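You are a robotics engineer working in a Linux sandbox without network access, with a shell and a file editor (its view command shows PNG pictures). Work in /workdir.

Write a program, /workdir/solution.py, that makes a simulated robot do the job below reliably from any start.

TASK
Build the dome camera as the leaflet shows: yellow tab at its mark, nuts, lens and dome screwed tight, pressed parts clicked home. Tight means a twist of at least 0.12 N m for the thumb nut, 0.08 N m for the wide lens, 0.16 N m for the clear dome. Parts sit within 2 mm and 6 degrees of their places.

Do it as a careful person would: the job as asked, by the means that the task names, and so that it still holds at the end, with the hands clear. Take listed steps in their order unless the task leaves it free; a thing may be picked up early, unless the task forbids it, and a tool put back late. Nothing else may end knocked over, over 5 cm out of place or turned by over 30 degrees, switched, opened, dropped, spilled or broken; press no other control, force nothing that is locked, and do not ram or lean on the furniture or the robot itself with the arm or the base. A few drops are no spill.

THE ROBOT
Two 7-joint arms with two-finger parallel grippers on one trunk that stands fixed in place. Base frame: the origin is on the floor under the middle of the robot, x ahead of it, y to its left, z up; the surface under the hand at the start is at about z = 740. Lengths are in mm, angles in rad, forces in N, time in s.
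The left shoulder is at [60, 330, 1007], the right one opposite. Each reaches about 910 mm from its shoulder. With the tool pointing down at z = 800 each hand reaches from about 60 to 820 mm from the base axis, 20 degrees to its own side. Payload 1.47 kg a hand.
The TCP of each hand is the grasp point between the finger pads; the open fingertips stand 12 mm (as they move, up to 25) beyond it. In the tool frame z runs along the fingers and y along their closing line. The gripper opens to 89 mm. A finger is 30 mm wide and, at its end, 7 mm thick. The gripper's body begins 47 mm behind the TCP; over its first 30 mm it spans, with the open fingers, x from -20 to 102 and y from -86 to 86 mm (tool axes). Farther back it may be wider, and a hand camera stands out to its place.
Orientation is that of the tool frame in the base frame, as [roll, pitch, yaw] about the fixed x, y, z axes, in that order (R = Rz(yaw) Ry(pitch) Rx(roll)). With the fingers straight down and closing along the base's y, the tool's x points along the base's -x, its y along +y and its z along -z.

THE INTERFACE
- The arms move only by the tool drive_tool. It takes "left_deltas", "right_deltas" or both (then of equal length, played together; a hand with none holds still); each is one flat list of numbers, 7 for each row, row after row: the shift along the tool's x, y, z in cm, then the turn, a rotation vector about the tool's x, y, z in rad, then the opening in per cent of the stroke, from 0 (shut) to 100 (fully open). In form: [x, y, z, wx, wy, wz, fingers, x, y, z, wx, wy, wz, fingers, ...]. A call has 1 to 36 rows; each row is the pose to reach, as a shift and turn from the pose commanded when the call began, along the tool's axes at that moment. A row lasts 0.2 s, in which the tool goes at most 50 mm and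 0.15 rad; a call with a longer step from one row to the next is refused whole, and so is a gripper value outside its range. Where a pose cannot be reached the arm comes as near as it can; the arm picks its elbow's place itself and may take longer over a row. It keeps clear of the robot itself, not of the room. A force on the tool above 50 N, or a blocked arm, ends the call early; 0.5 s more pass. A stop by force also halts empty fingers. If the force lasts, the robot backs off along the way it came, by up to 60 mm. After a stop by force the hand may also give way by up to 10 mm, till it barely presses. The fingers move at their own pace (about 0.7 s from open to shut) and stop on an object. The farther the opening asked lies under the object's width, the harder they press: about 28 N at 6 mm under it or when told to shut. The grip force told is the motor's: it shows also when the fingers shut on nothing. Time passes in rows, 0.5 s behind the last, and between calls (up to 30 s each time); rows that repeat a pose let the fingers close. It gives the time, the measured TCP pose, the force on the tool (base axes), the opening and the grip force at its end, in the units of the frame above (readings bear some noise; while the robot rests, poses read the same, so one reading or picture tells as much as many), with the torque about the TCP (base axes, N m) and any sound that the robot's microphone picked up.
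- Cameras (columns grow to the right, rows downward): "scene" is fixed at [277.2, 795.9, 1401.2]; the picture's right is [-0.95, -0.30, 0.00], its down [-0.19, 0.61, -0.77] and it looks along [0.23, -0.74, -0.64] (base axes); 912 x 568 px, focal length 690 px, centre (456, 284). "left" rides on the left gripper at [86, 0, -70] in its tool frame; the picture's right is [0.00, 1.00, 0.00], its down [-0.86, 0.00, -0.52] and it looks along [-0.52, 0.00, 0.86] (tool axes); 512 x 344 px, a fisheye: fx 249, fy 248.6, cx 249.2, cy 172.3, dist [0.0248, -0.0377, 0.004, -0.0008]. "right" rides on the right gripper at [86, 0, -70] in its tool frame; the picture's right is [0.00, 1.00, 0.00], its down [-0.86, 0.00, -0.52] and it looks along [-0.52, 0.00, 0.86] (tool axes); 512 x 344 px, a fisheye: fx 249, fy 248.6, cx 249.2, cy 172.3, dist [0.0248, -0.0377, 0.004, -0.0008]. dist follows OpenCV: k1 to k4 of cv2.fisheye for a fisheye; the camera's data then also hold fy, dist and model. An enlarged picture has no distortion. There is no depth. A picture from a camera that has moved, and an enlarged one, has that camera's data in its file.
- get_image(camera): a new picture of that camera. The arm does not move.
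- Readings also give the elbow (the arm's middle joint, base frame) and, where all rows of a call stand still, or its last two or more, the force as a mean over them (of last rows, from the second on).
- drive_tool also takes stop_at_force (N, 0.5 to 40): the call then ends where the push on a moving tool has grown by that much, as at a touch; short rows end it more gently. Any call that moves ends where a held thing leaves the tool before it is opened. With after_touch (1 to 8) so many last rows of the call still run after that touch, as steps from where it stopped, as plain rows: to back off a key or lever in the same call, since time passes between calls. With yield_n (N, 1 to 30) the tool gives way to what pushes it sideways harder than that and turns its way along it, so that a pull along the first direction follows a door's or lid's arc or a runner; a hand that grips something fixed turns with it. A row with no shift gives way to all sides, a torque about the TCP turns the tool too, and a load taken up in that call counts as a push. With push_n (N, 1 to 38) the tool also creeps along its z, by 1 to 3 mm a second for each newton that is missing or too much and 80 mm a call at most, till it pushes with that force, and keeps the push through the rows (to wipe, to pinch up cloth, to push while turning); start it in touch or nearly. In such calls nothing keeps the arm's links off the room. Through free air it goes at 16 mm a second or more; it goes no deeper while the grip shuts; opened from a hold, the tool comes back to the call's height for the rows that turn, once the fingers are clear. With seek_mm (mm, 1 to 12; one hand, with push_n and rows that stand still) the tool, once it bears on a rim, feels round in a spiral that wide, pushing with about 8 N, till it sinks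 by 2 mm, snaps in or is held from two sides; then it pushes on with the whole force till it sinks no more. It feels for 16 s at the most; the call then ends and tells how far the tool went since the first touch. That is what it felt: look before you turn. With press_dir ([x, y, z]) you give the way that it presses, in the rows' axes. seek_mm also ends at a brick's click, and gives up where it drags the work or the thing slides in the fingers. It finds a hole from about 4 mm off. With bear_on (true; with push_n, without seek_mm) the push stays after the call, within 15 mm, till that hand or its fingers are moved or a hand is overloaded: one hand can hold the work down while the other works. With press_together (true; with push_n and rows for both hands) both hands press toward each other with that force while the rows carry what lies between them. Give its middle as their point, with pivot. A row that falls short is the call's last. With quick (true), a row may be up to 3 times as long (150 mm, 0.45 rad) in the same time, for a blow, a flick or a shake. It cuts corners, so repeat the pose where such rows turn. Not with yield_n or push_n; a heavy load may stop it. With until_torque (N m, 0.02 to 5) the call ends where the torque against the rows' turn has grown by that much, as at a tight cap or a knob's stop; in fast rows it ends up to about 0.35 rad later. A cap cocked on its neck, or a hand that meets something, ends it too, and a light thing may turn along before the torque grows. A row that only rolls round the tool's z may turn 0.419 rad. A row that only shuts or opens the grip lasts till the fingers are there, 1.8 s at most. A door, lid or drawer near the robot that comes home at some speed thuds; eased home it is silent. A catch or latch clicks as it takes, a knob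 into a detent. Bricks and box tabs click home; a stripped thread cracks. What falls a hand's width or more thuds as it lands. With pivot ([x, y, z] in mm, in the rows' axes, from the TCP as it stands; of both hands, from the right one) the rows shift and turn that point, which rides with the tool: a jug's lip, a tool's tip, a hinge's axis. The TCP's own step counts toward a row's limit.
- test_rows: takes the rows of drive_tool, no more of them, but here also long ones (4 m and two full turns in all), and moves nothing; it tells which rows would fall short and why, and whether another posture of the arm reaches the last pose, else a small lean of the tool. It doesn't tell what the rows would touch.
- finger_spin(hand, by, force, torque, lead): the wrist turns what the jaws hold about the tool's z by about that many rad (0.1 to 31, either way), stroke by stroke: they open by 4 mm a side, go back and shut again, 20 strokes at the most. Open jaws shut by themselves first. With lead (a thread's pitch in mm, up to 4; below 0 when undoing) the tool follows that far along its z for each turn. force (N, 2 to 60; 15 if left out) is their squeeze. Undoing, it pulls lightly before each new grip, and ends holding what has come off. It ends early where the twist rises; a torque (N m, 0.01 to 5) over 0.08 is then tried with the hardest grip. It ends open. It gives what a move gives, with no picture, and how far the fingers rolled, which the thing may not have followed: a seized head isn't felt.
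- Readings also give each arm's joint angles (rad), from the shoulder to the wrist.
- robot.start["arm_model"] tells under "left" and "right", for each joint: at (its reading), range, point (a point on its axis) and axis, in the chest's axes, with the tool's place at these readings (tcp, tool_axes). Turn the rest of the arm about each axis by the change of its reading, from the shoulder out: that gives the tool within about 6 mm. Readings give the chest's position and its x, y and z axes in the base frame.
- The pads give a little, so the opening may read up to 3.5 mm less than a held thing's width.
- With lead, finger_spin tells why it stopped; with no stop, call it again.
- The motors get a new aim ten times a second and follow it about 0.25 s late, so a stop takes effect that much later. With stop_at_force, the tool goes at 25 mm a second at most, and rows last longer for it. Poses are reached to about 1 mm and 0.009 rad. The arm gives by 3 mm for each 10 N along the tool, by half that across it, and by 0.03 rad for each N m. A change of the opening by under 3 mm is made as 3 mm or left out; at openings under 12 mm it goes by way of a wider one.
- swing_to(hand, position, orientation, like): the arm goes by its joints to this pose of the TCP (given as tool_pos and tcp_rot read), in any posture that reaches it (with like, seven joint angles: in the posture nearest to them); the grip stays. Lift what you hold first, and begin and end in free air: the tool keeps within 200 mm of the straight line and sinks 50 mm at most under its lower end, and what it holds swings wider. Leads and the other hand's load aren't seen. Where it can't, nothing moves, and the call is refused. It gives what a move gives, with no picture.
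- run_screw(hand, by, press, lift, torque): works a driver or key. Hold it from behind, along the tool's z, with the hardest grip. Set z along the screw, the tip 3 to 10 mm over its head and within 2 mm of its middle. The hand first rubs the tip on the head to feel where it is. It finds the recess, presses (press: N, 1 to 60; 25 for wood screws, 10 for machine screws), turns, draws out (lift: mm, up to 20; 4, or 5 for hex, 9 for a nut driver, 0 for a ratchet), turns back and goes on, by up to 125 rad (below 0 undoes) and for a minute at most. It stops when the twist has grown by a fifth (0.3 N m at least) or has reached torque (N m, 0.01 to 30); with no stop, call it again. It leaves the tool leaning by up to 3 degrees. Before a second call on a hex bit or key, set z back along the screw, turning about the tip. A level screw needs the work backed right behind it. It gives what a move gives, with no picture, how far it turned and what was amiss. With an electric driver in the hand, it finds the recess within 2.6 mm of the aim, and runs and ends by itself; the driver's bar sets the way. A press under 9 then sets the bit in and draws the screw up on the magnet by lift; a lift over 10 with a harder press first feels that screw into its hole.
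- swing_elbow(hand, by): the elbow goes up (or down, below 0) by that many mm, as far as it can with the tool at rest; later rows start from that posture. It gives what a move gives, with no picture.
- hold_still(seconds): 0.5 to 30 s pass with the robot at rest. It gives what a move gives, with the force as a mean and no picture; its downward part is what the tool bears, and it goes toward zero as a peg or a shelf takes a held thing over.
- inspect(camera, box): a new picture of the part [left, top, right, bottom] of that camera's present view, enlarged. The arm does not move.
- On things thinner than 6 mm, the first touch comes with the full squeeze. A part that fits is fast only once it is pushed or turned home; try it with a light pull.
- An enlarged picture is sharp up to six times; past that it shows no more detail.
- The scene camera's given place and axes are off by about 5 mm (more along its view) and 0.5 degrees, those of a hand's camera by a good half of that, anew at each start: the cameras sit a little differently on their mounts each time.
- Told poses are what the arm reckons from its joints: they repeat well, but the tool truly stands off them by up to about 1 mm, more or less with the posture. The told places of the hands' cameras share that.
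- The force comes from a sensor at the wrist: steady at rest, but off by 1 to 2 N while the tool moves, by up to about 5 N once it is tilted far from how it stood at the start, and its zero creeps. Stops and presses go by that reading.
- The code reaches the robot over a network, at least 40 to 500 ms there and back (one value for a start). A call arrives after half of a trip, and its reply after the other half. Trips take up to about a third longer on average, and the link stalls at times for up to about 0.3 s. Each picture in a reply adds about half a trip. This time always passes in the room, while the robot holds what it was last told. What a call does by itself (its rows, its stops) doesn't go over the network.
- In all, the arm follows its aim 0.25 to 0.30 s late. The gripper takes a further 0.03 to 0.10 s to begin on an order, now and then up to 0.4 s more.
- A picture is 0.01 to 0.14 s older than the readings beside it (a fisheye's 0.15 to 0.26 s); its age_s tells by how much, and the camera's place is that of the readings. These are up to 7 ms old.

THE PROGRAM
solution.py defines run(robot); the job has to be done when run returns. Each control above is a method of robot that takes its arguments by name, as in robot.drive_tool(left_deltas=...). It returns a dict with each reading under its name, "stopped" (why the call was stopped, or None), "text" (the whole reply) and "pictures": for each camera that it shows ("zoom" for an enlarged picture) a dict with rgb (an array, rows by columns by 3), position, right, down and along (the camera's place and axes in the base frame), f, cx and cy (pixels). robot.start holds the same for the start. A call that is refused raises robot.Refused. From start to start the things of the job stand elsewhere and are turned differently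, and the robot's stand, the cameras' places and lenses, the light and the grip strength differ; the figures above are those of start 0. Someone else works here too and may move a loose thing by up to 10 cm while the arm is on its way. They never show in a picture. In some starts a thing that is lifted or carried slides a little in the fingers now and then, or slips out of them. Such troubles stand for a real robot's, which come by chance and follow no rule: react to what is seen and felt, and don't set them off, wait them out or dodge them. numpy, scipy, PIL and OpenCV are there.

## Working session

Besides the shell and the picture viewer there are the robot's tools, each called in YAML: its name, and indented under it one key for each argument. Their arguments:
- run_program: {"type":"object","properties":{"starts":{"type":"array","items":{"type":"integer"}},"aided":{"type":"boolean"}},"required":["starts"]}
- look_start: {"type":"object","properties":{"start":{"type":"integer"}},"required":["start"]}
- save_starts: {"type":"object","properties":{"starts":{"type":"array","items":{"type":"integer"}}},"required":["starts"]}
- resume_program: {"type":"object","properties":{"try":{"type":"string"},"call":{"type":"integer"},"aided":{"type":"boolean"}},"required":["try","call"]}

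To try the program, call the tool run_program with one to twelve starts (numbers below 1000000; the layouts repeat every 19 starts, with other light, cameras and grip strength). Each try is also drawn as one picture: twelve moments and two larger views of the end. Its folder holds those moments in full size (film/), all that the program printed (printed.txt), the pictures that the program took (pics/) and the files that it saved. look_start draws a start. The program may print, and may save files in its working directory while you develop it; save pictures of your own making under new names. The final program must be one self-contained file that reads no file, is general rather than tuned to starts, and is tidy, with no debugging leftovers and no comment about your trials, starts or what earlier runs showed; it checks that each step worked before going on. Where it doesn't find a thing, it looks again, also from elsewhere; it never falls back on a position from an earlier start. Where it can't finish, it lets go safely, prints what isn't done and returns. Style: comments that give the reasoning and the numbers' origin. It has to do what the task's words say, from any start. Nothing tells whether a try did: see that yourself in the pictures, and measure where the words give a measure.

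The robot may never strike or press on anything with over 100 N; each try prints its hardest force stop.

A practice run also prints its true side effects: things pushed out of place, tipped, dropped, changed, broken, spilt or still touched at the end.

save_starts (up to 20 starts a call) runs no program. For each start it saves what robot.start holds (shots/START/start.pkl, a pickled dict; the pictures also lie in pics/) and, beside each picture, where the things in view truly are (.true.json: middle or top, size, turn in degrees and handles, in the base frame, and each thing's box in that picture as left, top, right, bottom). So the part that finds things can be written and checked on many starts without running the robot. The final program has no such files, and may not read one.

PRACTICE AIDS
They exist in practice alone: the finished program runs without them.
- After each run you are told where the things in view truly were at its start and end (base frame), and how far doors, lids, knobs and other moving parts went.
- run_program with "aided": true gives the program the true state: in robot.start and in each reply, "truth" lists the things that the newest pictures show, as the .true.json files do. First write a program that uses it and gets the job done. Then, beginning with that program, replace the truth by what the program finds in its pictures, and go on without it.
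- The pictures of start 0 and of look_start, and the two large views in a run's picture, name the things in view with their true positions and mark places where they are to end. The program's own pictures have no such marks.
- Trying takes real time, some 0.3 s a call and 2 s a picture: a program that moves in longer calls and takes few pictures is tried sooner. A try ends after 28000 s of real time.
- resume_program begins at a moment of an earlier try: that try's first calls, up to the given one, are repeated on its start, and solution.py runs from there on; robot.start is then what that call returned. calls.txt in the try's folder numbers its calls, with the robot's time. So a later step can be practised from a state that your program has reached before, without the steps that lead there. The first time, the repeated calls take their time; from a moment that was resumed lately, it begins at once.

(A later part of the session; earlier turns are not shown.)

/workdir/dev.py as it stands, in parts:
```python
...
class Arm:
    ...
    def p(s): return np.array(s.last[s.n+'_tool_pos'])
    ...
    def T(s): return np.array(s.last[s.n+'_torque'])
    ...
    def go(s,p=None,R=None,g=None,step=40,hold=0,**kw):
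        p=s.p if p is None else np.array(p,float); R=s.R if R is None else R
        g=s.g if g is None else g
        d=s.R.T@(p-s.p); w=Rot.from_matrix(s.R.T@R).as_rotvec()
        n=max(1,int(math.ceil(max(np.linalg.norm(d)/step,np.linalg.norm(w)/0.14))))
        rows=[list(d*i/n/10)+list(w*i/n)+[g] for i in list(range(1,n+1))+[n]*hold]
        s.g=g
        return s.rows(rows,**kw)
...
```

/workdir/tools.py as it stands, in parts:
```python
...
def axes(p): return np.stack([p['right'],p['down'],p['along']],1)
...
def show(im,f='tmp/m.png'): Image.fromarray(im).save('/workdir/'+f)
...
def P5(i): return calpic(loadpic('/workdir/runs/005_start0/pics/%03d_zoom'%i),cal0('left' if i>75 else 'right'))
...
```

View /workdir/tmp/m.png

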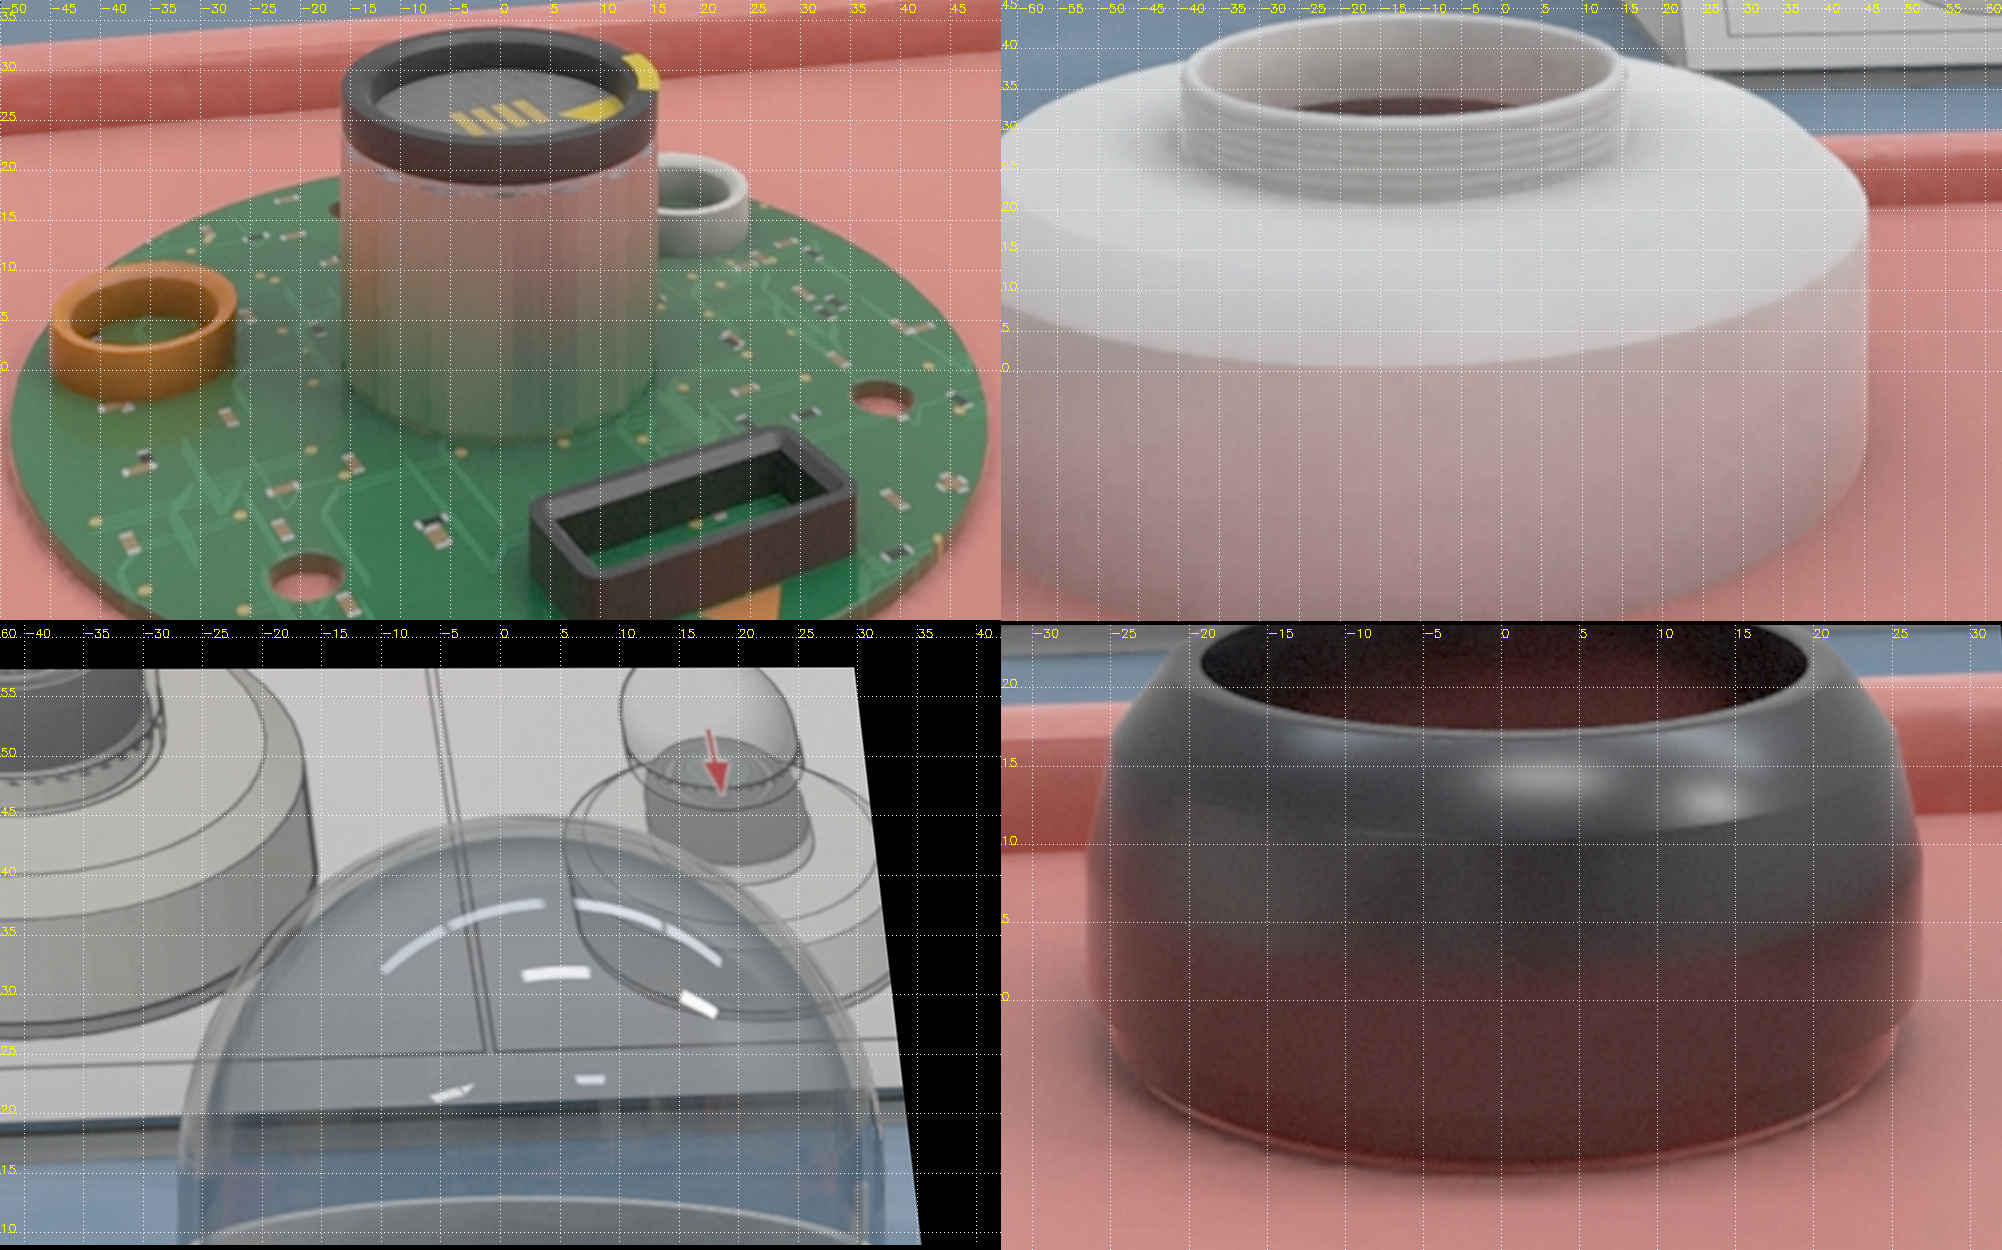

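View /workdir/tmp/m2.png

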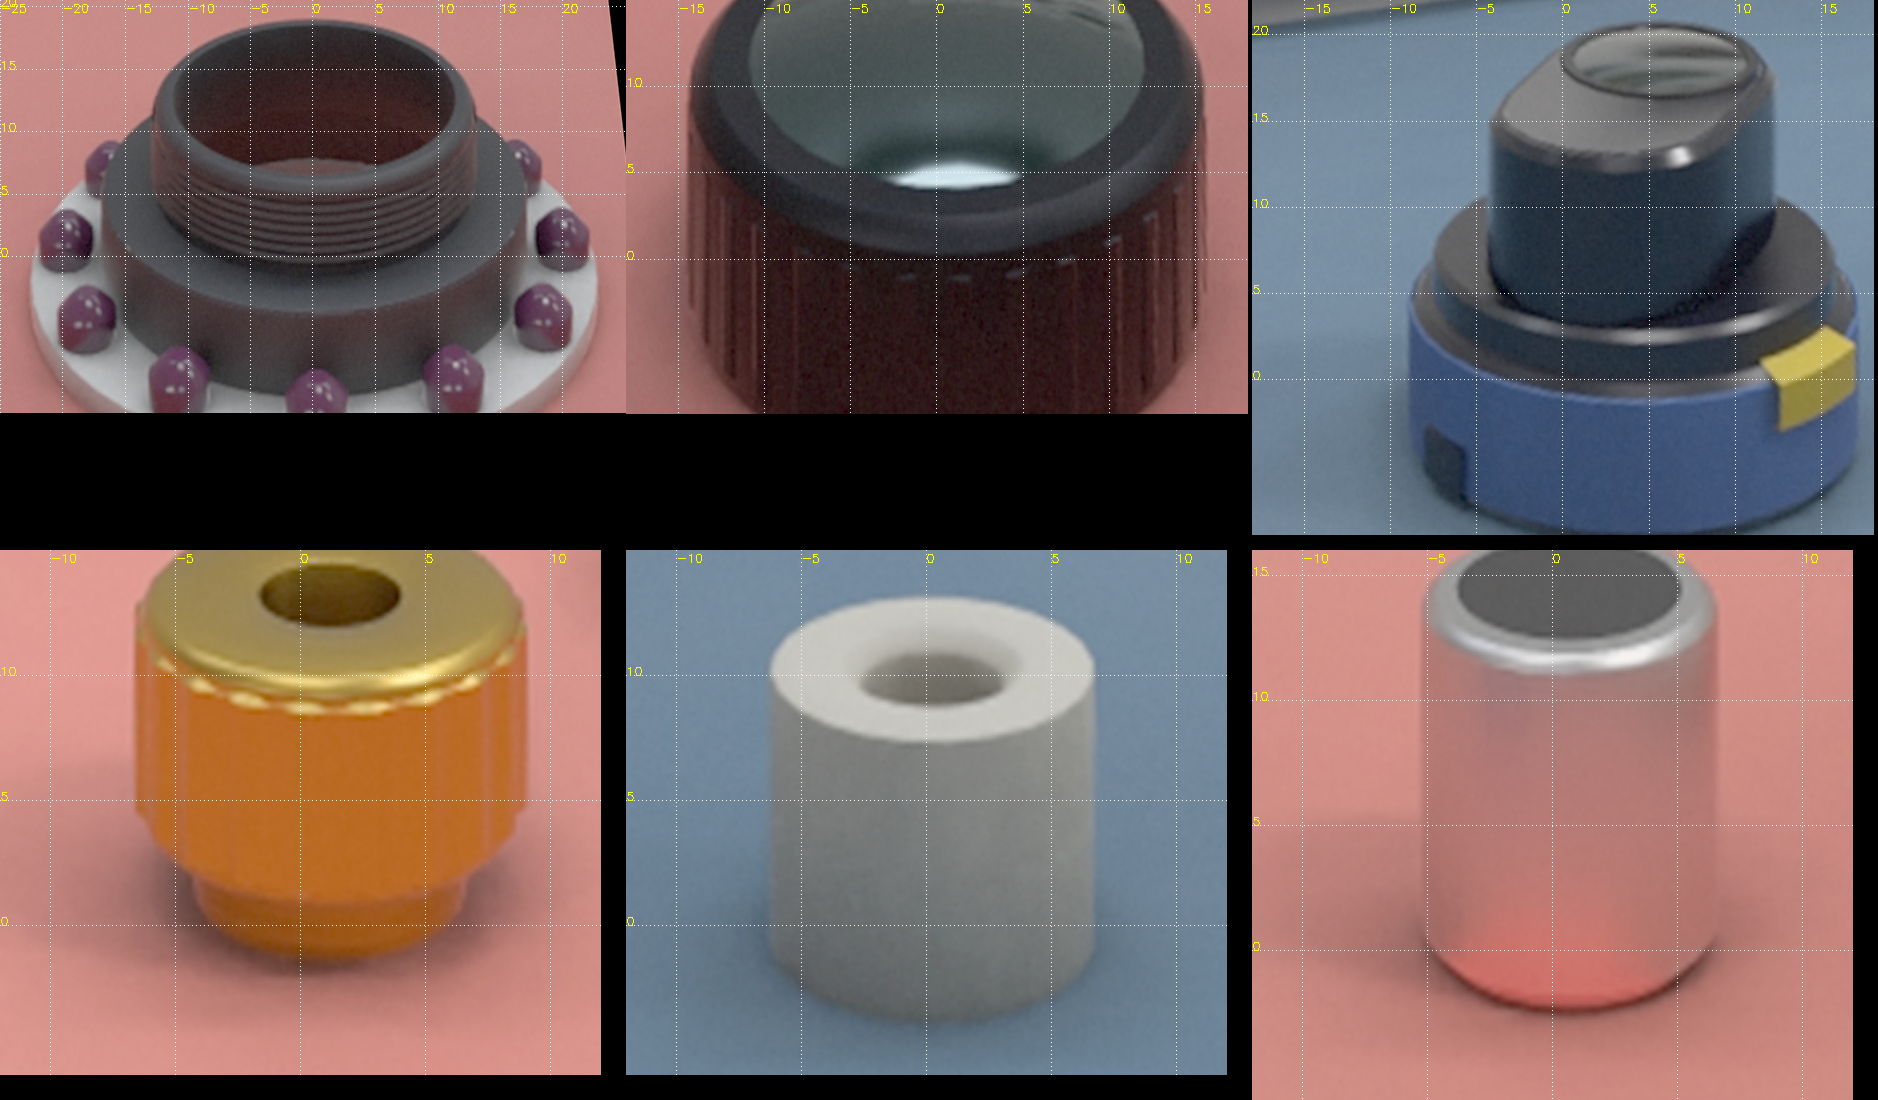

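```bash
cd /workdir; mkdir -p src; cat > src/a_head.py <<'EOF'
"""Builds the dome camera in the twelve steps of its leaflet."""
import math
from collections import namedtuple

import cv2
import numpy as np
from scipy.optimize import least_squares
from scipy.spatial.transform import Rotation

EOF
cat > src/b_geom.py <<'EOF'
# ----------------------------------------------------------------------------------------------
# Frames and pictures
# ----------------------------------------------------------------------------------------------
UP = np.array([0.0, 0.0, 1.0])


def unit(v):
    return v / np.maximum(np.linalg.norm(v, axis=-1, keepdims=True), 1e-12)


def wrap(angle):
    return (angle + math.pi) % math.tau - math.pi


def heading(v):
    return math.atan2(v[1], v[0])


def level(angle):
    return np.array([math.cos(angle), math.sin(angle), 0.0])


def apart(a, b):
    """Distance seen from above."""
    return math.hypot(a[0] - b[0], a[1] - b[1])


def turn(rotvec):
    return cv2.Rodrigues(np.asarray(rotvec, float))[0]


def turn_of(matrix):
    return Rotation.from_matrix(matrix).as_rotvec()


class Pose:
    """A place and a set of axes; `a * b` is b given in a's frame."""

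    def __init__(self, at=(0, 0, 0), axes=None):
        self.at = np.array(at, float)
        self.axes = np.eye(3) if axes is None else axes

    @classmethod
    def upright(cls, at, yaw=0.0):
        return cls(at, turn(yaw * UP))

    def __mul__(self, other):
        return Pose(self.outer(other.at), self.axes @ other.axes)

    def inverse(self):
        return Pose(-self.at @ self.axes, self.axes.T)

    def outer(self, points):
        return np.asarray(points, float) @ self.axes.T + self.at

    def inner(self, points):
        return (np.asarray(points, float) - self.at) @ self.axes

    def shifted(self, by):
        return Pose(self.at + by, self.axes)

    @property
    def yaw(self):
        return heading(self.axes[:, 0])

    @property
    def lean(self):
        return math.acos(min(1.0, abs(self.axes[2, 2])))


class View:
    """An enlarged (undistorted) picture with the pose of its camera."""

    def __init__(self, picture, camera, blinds=()):
        self.rgb = picture["rgb"]
        self.f = picture["f"]
        self.centre = np.array([picture["cx"], picture["cy"]])
        self.camera = camera
        self.blinds = list(blinds)
        self._smooth = {}

    @property
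    def eye(self):
        return self.camera.at

    def project(self, points):
        q = self.camera.inner(points)
        return self.centre + self.f * q[..., :2] / np.maximum(q[..., 2:], 1.0)

    def on_level(self, pixels, z):
        q = (np.asarray(pixels, float) - self.centre) / self.f
        ray = np.concatenate([q, np.ones_like(q[..., :1])], -1) @ self.camera.axes.T
        return self.eye + ray * (z - self.eye[2]) / ray[..., 2:]

    def px_per_mm(self, point):
        return self.f / self.camera.inner(point)[2]

    def holds(self, pixels, margin=3):
        limit = np.array(self.rgb.shape[1::-1]) - 1 - margin
        return ((pixels >= margin) & (pixels <= limit)).all(-1)

    def colours(self, pixels, blur=1.0):
        """The smoothed picture at an array of pixel places (rows x columns x 2)."""
        if blur not in self._smooth:
            self._smooth[blur] = cv2.GaussianBlur(self.rgb.astype(np.float32), (0, 0), blur)
        return cv2.remap(self._smooth[blur], pixels.astype(np.float32), None, cv2.INTER_LINEAR,
                         borderMode=cv2.BORDER_REPLICATE)

    def sees(self, points, blinds=()):
        clear = self.holds(self.project(points))
        for blind in [*self.blinds, *blinds]:
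            clear &= ~blind.hides(self.eye, points)
        return clear


def _span(start, step, low, high):
    """The stretch of t over which start + t * step lies between low and high."""
    step = np.where(np.abs(step) < 1e-9, 1e-9, step)
    a, b = (low - start) / step, (high - start) / step
    return np.minimum(a, b), np.maximum(a, b)


class Box(namedtuple("Box", "pose low high")):
    def hides(self, eye, points):
        start = self.pose.inner(eye)
        enter, leave = _span(start, self.pose.inner(points) - start, np.array(self.low), np.array(self.high))
        return np.maximum(enter.max(-1), 0) < np.minimum(leave.min(-1), 0.995)


class Drum(namedtuple("Drum", "pose radius low high")):
    def hides(self, eye, points):
        start = self.pose.inner(eye)
        step = self.pose.inner(points) - start
        enter, leave = _span(start[2], step[..., 2], self.low, self.high)
        a = np.maximum((step[..., :2] ** 2).sum(-1), 1e-9)
        b = step[..., :2] @ start[:2]
        root = np.sqrt(np.maximum(b * b - a * (start[:2] @ start[:2] - self.radius ** 2), 0))
        enter, leave = np.maximum(enter, (-b - root) / a), np.minimum(leave, (-b + root) / a)
        return np.maximum(enter, 0) < np.minimum(leave, 0.995)


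# ----------------------------------------------------------------------------------------------
# Fitting the outline of a known shape to a picture
# ----------------------------------------------------------------------------------------------
# Each kind of edge gives points on it, its direction there and the side that counts as outside,
# all in the shape's own frame. `sign` is +1 where that side is the brighter one, -1 where it is
# the darker one and 0 where this depends on what lies behind.
class Rim(namedtuple("Rim", "radius z arc sign at", defaults=((-180, 180), 0, (0, 0)))):
    """A level circle; its arc counts in degrees from the side that faces the camera."""

    def points(self, eye):
        first, last = np.radians(self.arc)
        count = int(np.clip(8 * (last - first) * self.radius ** 0.3, 8, 70))
        angle = heading(eye[:2] - self.at) + first + (last - first) * (np.arange(count) + 0.5) / count
        out = np.stack([np.cos(angle), np.sin(angle), 0 * angle], 1)
        return out * self.radius + (*self.at, self.z), np.cross(UP, out), out


class Flanks(namedtuple("Flanks", "radius low high sign at", defaults=(0, (0, 0)))):
    """The two straight edges that an upright cylinder shows."""

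    def points(self, eye):
        to_eye = eye[:2] - self.at
        half = math.acos(min(1.0, self.radius / np.linalg.norm(to_eye)))
        count = 10 if half > 1.0 else 0
        out = np.repeat([level(heading(to_eye) + half), level(heading(to_eye) - half)], count, 0)
        z = np.tile(np.linspace(self.low, self.high, count), 2)
        return out * self.radius + (*self.at, 0) + np.outer(z, UP), np.tile(UP, (2 * count, 1)), out


class Line(namedtuple("Line", "start end out sign", defaults=(0,))):
    def points(self, eye):
        along = np.subtract(self.end, self.start)
        count = 12
        return (np.linspace(self.start, self.end, count), np.tile(unit(along), (count, 1)),
                np.tile(np.array(self.out, float), (count, 1)))


def polygon(corners, z, sign=0, trim=0.15):
    """The sides of a level polygon, without their rounded ends."""
    corners = np.array([(x, y, z) for x, y in corners], float)
    lines = []
    for a, b in zip(corners, np.roll(corners, -1, 0)):
        out = unit(np.cross(b - a, UP))
        out *= np.sign(out @ (a - corners.mean(0)))
        lines.append(Line(a + trim * (b - a), b - trim * (b - a), out, sign))
    return lines


Shape = namedtuple("Shape", "edges bulk", defaults=((),))  # bulk: (x, y, radius, low, high) drums
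Marks = namedtuple("Marks", "points pixels normals signs groups")
Fit = namedtuple("Fit", "pose support count")


def bulk_of(shape, pose, margin=0.0):
    return [Drum(pose * Pose((x, y, 0)), radius + margin, low - margin, high + margin)
            for x, y, radius, low, high in shape.bulk]


def outline(view, shape, pose, blinds=()):
    """The points of a shape's edges that this picture can show."""
    eye = pose.inner(view.eye)
    pieces = [edge.points(eye) for edge in shape.edges]
    points, along, out = (np.concatenate(p) for p in zip(*pieces))
    groups = np.repeat(np.arange(len(pieces)), [len(p[0]) for p in pieces])
    keep = view.sees(pose.outer(points), [*blinds, *bulk_of(shape, pose, -0.4)])
    points, along, out, groups = points[keep], along[keep], out[keep], groups[keep]
    pixels = view.project(pose.outer(points))
    normals = unit(view.project(pose.outer(points + 0.1 * along)) - pixels)[:, ::-1] * (1, -1)
    normals *= np.sign(((view.project(pose.outer(points + 0.1 * out)) - pixels) * normals).sum(1))[:, None]
    return Marks(points, pixels, normals, np.array([e.sign for e in shape.edges])[groups], groups)


def contrast(step, signs):
    """How strong a colour step is, given which way its brightness has to go."""
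    size = np.linalg.norm(step, axis=-1)
    return np.where(signs * step.sum(-1) < 0, 0.0, size)


def edge_score(view, marks, shifts, blur):
    """How well the outline lies on edges for each of some shifts in the picture (0 to 1)."""
    places = marks.pixels[:, None] + shifts[None]
    across = blur * marks.normals[:, None]
    step = view.colours(places + across, blur) - view.colours(places - across, blur)
    aside = across[..., ::-1] * (1, -1)
    slant = np.linalg.norm(view.colours(places + aside, blur) - view.colours(places - aside, blur), axis=-1)
    size = np.maximum(contrast(step, marks.signs[:, None]) - slant, 0)
    return (size / (size + 10)).mean(0)


def slide_onto(view, shape, pose, reach, blinds=()):
    """Shifts a shape, at its height and by up to `reach` mm, to where its outline fits best."""
    for _ in range(2):
        marks = outline(view, shape, pose, blinds)
        if len(marks.points) < 12:
            return pose
        middle = pose.outer(marks.points.mean(0))
        span = reach * view.px_per_mm(middle)
        pace = max(1.0, round(span / 10) / 2)
        grid = np.arange(-math.ceil(span / pace), math.ceil(span / pace) + 1) * pace
        shifts = np.stack(np.meshgrid(grid, grid), -1).reshape(-1, 2)
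        shifts = shifts[np.linalg.norm(shifts, axis=1) <= span + pace]
        best = shifts[np.argmax(edge_score(view, marks, shifts, max(1.0, 0.6 * pace)))]
        pose = pose.shifted(view.on_level(view.project(middle) + best, middle[2]) - middle)
        reach = max(0.8, 0.25 * reach)
    return pose


def trace(view, marks, window):
    """For each point, how far off (px, along its normal) the edge lies, and how strong it is."""
    offsets = np.arange(-math.ceil(2 * window) - 2, math.ceil(2 * window) + 3) / 2
    colours = view.colours(marks.pixels[:, None] + offsets[None, :, None] * marks.normals[:, None])
    size = contrast(colours[:, 2:] - colours[:, :-2], marks.signs[:, None])
    a, b, c = size[:, :-2], size[:, 1:-1], size[:, 2:]
    offsets = offsets[2:-2]
    # Of several edges in the window, a near one wins over a somewhat stronger far one.
    merit = np.where((b >= a) & (b >= c), b, 0) * np.exp(-0.7 * (offsets / window) ** 2)
    row, best = np.arange(len(b)), merit.argmax(1)
    a, b, c = a[row, best], b[row, best], c[row, best]
    fine = 0.25 * (a - c) / np.minimum(a - 2 * b + c, -1e-6)
    return offsets[best] + np.clip(fine, -0.25, 0.25), np.where(merit[row, best] > 0, b, 0)


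def settle(view, shape, pose, slack, blinds=(), windows=(1.0, 0.6, 0.4, 0.4), prior=None):
    """Least-squares fit of a shape's pose to the edges near its outline.

    `slack` says how far the pose may plausibly lie from `prior` (by default the pose given): mm
    along and rad about the base axes. The support is the share of the outline found on an edge.
    """
    prior = prior or pose
    slack = np.array(slack, float)

    def moved(x):
        return Pose(prior.at + x[:3] * slack[:3], turn(x[3:] * slack[3:]) @ prior.axes)

    x = np.r_[pose.at - prior.at, turn_of(pose.axes @ prior.axes.T)] / slack
    for window in windows:
        marks = outline(view, shape, moved(x), blinds)
        if len(marks.points) < 12:
            return Fit(moved(x), 0.0, 0)
        scale = view.px_per_mm(moved(x).outer(marks.points.mean(0)))
        offset, size = trace(view, marks, max(window * scale, 1.5))
        found = marks.pixels + offset[:, None] * marks.normals
        # Neighbouring points share their errors, so each counts as good to 0.25 mm only.
        weight = np.where(size > 1.5, size / (size + 4), 0) / 0.25
        spread = max(0.25 * window, 0.5 / scale)

        def misses(x):
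            return ((view.project(moved(x).outer(marks.points)) - found) * marks.normals).sum(1) / scale

        for _ in range(4):
            miss = misses(x)
            slope = np.stack([misses(x + 1e-3 * e) - miss for e in np.eye(6)], 1) / 1e-3
            trust = weight ** 2 / (1 + (miss / spread) ** 2)
            x = x - np.linalg.solve(slope.T @ (slope * trust[:, None]) + np.eye(6), slope.T @ (trust * miss) + x)
    on_edge = (size > 1.5) & (np.abs(misses(x)) < max(0.2, 1.0 / scale))
    return Fit(moved(x), float(on_edge.mean()), len(on_edge))


EOF
cat > src/c_shapes.py <<'EOF'
# ----------------------------------------------------------------------------------------------
# The kit. Sizes in mm, measured in enlarged pictures of the parts; z counts from a part's foot.
# ----------------------------------------------------------------------------------------------
NEAR, FAR = (-80, 80), (110, 250)
STUDS = [(0.0, 37.5), (-29.55, -23.1), (29.55, -23.1)]
STUD_TOP = 25.0
BASE_MARK = [(0, -46.6), (-6, -36.1), (6, -36.1)]
BASE = Shape([Rim(55.65, 3, NEAR, -1), Rim(52, 9.5, (130, 230), -1), Rim(50.4, 9.5, (125, 235), 1),
              *polygon(BASE_MARK, 3.1), *[Rim(1.6, STUD_TOP, at=s) for s in STUDS],
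              *[Flanks(2.3, 15, 23, at=s) for s in STUDS]])
SLEEVE = Shape([Rim(6.45, 11), Rim(2.85, 10.2, FAR, 1), Rim(6.45, 0, (-60, 60))], [(0, 0, 6.5, 0, 11)][:0])
NUT = Shape([Rim(2.75, 12, sign=1), Rim(7.3, 11.6, FAR), Rim(7.5, 3.5, (-60, 60))])
CAPSULE = Shape([Rim(6.7, 13.6, FAR), Rim(6.7, 13.4, NEAR, -1), Rim(6.8, 0.3, (-60, 60)), Flanks(6.9, 3, 12)])
MICROPHONE = Shape([Rim(4.55, 14, sign=1), Rim(5.6, 13.7, FAR), Rim(5.7, 0.3, (-60, 60))])
MIC_SOCKET, CAPSULE_SOCKET, SLOT = (-31.2, 16.9), (31.2, 16.9), (0, -35.3)
BOARD = Shape([Rim(47.4, 1.6), *[Rim(3.1, 1.6, at=s) for s in STUDS],
               Rim(15.8, 29.6, FAR), Rim(12.9, 25.6, FAR, -1),
               Rim(8.4, 6.6, FAR, -1, MIC_SOCKET), Rim(9.3, 6.6, FAR, 0, CAPSULE_SOCKET)],
              [(0, 0, 16.5, 1.6, 25)])
IR_RING = Shape([Rim(22.5, 1.6, (-110, 110)), Rim(17, 1.6, NEAR, 1), Rim(17, 8, NEAR), Rim(11.3, 15), Rim(12.6, 14.7, FAR)],
                [(0, 0, 13, 0, 14)])
LENS = Shape([Rim(14.6, 11.5, FAR, 1), Rim(15, 0, NEAR, 1), Rim(11.4, 12.5), Flanks(15, 1, 10, 1)])
SEAL = Shape([Rim(18.5, 10), Rim(15.5, 10), Rim(18.5, 0, NEAR, 1)])
LINER = Shape([Rim(19.5, 23.6), Rim(25.3, 0.5, (-60, 60), 1), Rim(21, 23.6, (140, 220), 1)])
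HOUSING = Shape([Rim(56, 0, (-70, 70)), Rim(56, 26, NEAR, -1), Rim(25, 43, NEAR), Rim(27, 43, FAR), Rim(50, 33, (140, 220))])
DOME = Shape([Rim(30, 0, NEAR), Rim(27.5, 9), Rim(29.5, 9, FAR)])
MODULE = Shape([Rim(12.7, 0, NEAR), Rim(12.7, 7, NEAR), Rim(5.5, 19.7)])

EOF
cat > lib.py <<'EOF'
import glob, pickle, json
for _f in sorted(glob.glob('/workdir/src/[a-y]*.py')): exec(compile(open(_f).read(),_f,'exec'))
import tools as T
from tools import show, grid
from PIL import Image
def asview(p): return View(p,Pose(p['position'],T.axes(p)))
def draw(view,items,s=1.0,gamma=0.65):
    im=cv2.resize((255*(view.rgb/255.)**gamma).astype(np.uint8),None,fx=s,fy=s,interpolation=cv2.INTER_CUBIC)
    cols=[(255,255,0),(0,255,255),(255,0,255),(0,255,0),(255,128,0),(255,255,255)]
    for it in items:
        m=outline(view,*it)
        for u,g in zip((m.pixels+0.5)*s-0.5,m.groups):
            cv2.circle(im,(int(u[0]*16),int(u[1]*16)),12,cols[g%6],-1,cv2.LINE_AA,4)
    return im
def resid(view,shape,pose,blinds=(),w=0.8):
    m=outline(view,shape,pose,blinds); sc=view.px_per_mm(pose.at)
    o,s=trace(view,m,w*sc)
    return ' '.join('%5.2f/%.2f'%(np.median(o[k])/sc,1.48*np.median(abs(o[k]-np.median(o[k])))/sc) if (k:=(m.groups==g)&(s>1.5)).sum()>3 else '     -    ' for g in range(len(shape.edges)))
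EOF
cat > t6.py <<'EOF'
from lib import *
J=[(BASE,(524,42,740),129,(3,6)),(SLEEVE,(386,10,740),0,(12,14)),(SEAL,(414,-163,748),0,(20,22)),(LENS,(408,-251,748),0,(28,30)),(IR_RING,(511,-159,748),0,(36,38)),(LINER,(622,-170,748),0,(44,46)),
(HOUSING,(588,-310,748),0,(52,54)),(DOME,(654,-28,740),0,(60,63)),(MODULE,(720,67,740),0,(69,71)),(BOARD,(598,287,748),-118,(79,81)),(NUT,(485,292,748),0,(87,90)),(CAPSULE,(526,372,748),0,(96,98)),(MICROPHONE,(512,436,748),0,(104,106))]
if __name__=='__main__':
    ims=[]
    for sh,at,yaw,ids in J:
        for i in ids:
            v=asview(T.P5(i)); p=slide_onto(v,sh,Pose.upright(at,np.radians(yaw)),6)
            f=settle(v,sh,p,(5,5,0.7,1e-3,1e-3,0.05 if yaw else 1e-4))
            print(i,f.pose.at,'%.2f'%f.support,resid(v,sh,f.pose))
        ims.append(draw(v,[(sh,f.pose)],0.9))
    show(grid(ims[1:],4))
EOF
python3 t6.py
```

```text
3 [521.45  41.59 738.75] 0.82 -0.01/0.05 -0.11/0.08  0.01/0.06 -0.05/0.05  0.03/0.03  0.03/0.05 -0.07/0.08  0.72/0.16 -0.17/0.24  0.11/0.23  0.10/0.05  0.13/0.11
6 [522.77  42.78 739.84] 0.74 -0.03/0.12  0.03/0.06  0.03/0.05 -0.00/0.08  0.01/0.04 -0.01/0.08 -0.02/0.35 -0.26/0.28 -0.16/0.52  0.02/0.39  0.04/0.40 -0.22/0.13
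12 [382.95   8.5  739.45] 0.86 -0.02/0.02 -0.02/0.02 -0.25/0.07
14 [385.64  11.04 739.78] 1.00 -0.01/0.04  0.06/0.02 -0.08/0.02
20 [ 413.44 -163.71  747.17] 0.70 -0.02/0.03 -0.05/0.03  0.41/0.21
22 [ 414.56 -162.36  745.63] 0.91 -0.05/0.02 -0.04/0.24 -0.08/0.03
28 [ 406.9  -252.1   749.36] 0.82  0.11/0.03  0.20/0.20 -0.06/0.06      -    
30 [ 405.9  -251.27  748.33] 0.90 -0.01/0.03  0.06/0.12  0.02/0.05 -0.08/0.09
36 [ 508.83 -159.4   746.48] 0.83 -0.05/0.05 -0.12/0.17  0.13/0.17 -0.02/0.19  0.05/0.10
38 [ 510.43 -158.92  745.93] 0.84 -0.02/0.04 -0.19/0.17 -0.05/0.11  0.02/0.19 -0.02/0.26
44 [ 618.59 -170.71  746.96] 0.50 -0.06/0.08 -0.31/0.43  0.45/0.09
46 [ 619.49 -169.73  747.52] 0.55 -0.35/0.31  0.25/0.31  0.01/0.08
52 [ 584.34 -310.23  747.76] 0.49 -0.50/0.26  0.03/0.36 -0.08/0.37  0.10/0.39 -0.42/0.39
54 [ 582.5  -309.4   747.87] 0.37  0.16/0.54 -0.18/0.51  0.08/0.45  0.45/0.34 -0.00/0.26
60 [651.13 -28.69 739.31] 0.91 -0.08/0.08  0.09/0.11 -0.03/0.03
63 [650.46 -29.32 739.2 ] 0.88 -0.00/0.26 -0.00/0.02 -0.01/0.03
69 [721.28  68.8  740.09] 0.50 -0.24/0.54  0.05/0.31  0.24/0.26
71 [711.9   68.96 741.07] 0.63  0.08/0.11 -0.01/0.08 -0.00/0.43
79 [597.2  286.58 747.77] 0.84 -0.08/0.08 -0.04/0.09 -0.03/0.07  0.04/0.13 -0.35/0.28  0.10/0.14  0.14/0.23 -0.06/0.12
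81 [597.06 286.93 747.64] 0.78  0.00/0.14  0.00/0.05 -0.02/0.04 -0.02/0.07 -0.05/0.05  0.36/0.03 -0.03/0.13 -0.15/0.21
87 [485.27 292.69 747.97] 0.76  0.10/0.16 -0.05/0.07 -0.31/0.24
90 [483.75 293.06 748.94] 0.95  0.11/0.07  0.09/0.04  0.05/0.04
96 [526.69 372.49 747.99] 0.68  0.33/0.39 -0.08/0.07  0.08/0.09      -    
98 [525.7  372.19 747.93] 0.94  0.00/0.05  0.07/0.05 -0.06/0.06 -0.06/0.08
104 [511.22 435.79 747.22] 0.76 -0.04/0.02 -0.19/0.04 -0.27/0.06
106 [512.   436.28 747.39] 1.00 -0.03/0.04 -0.16/0.10 -0.01/0.04
```

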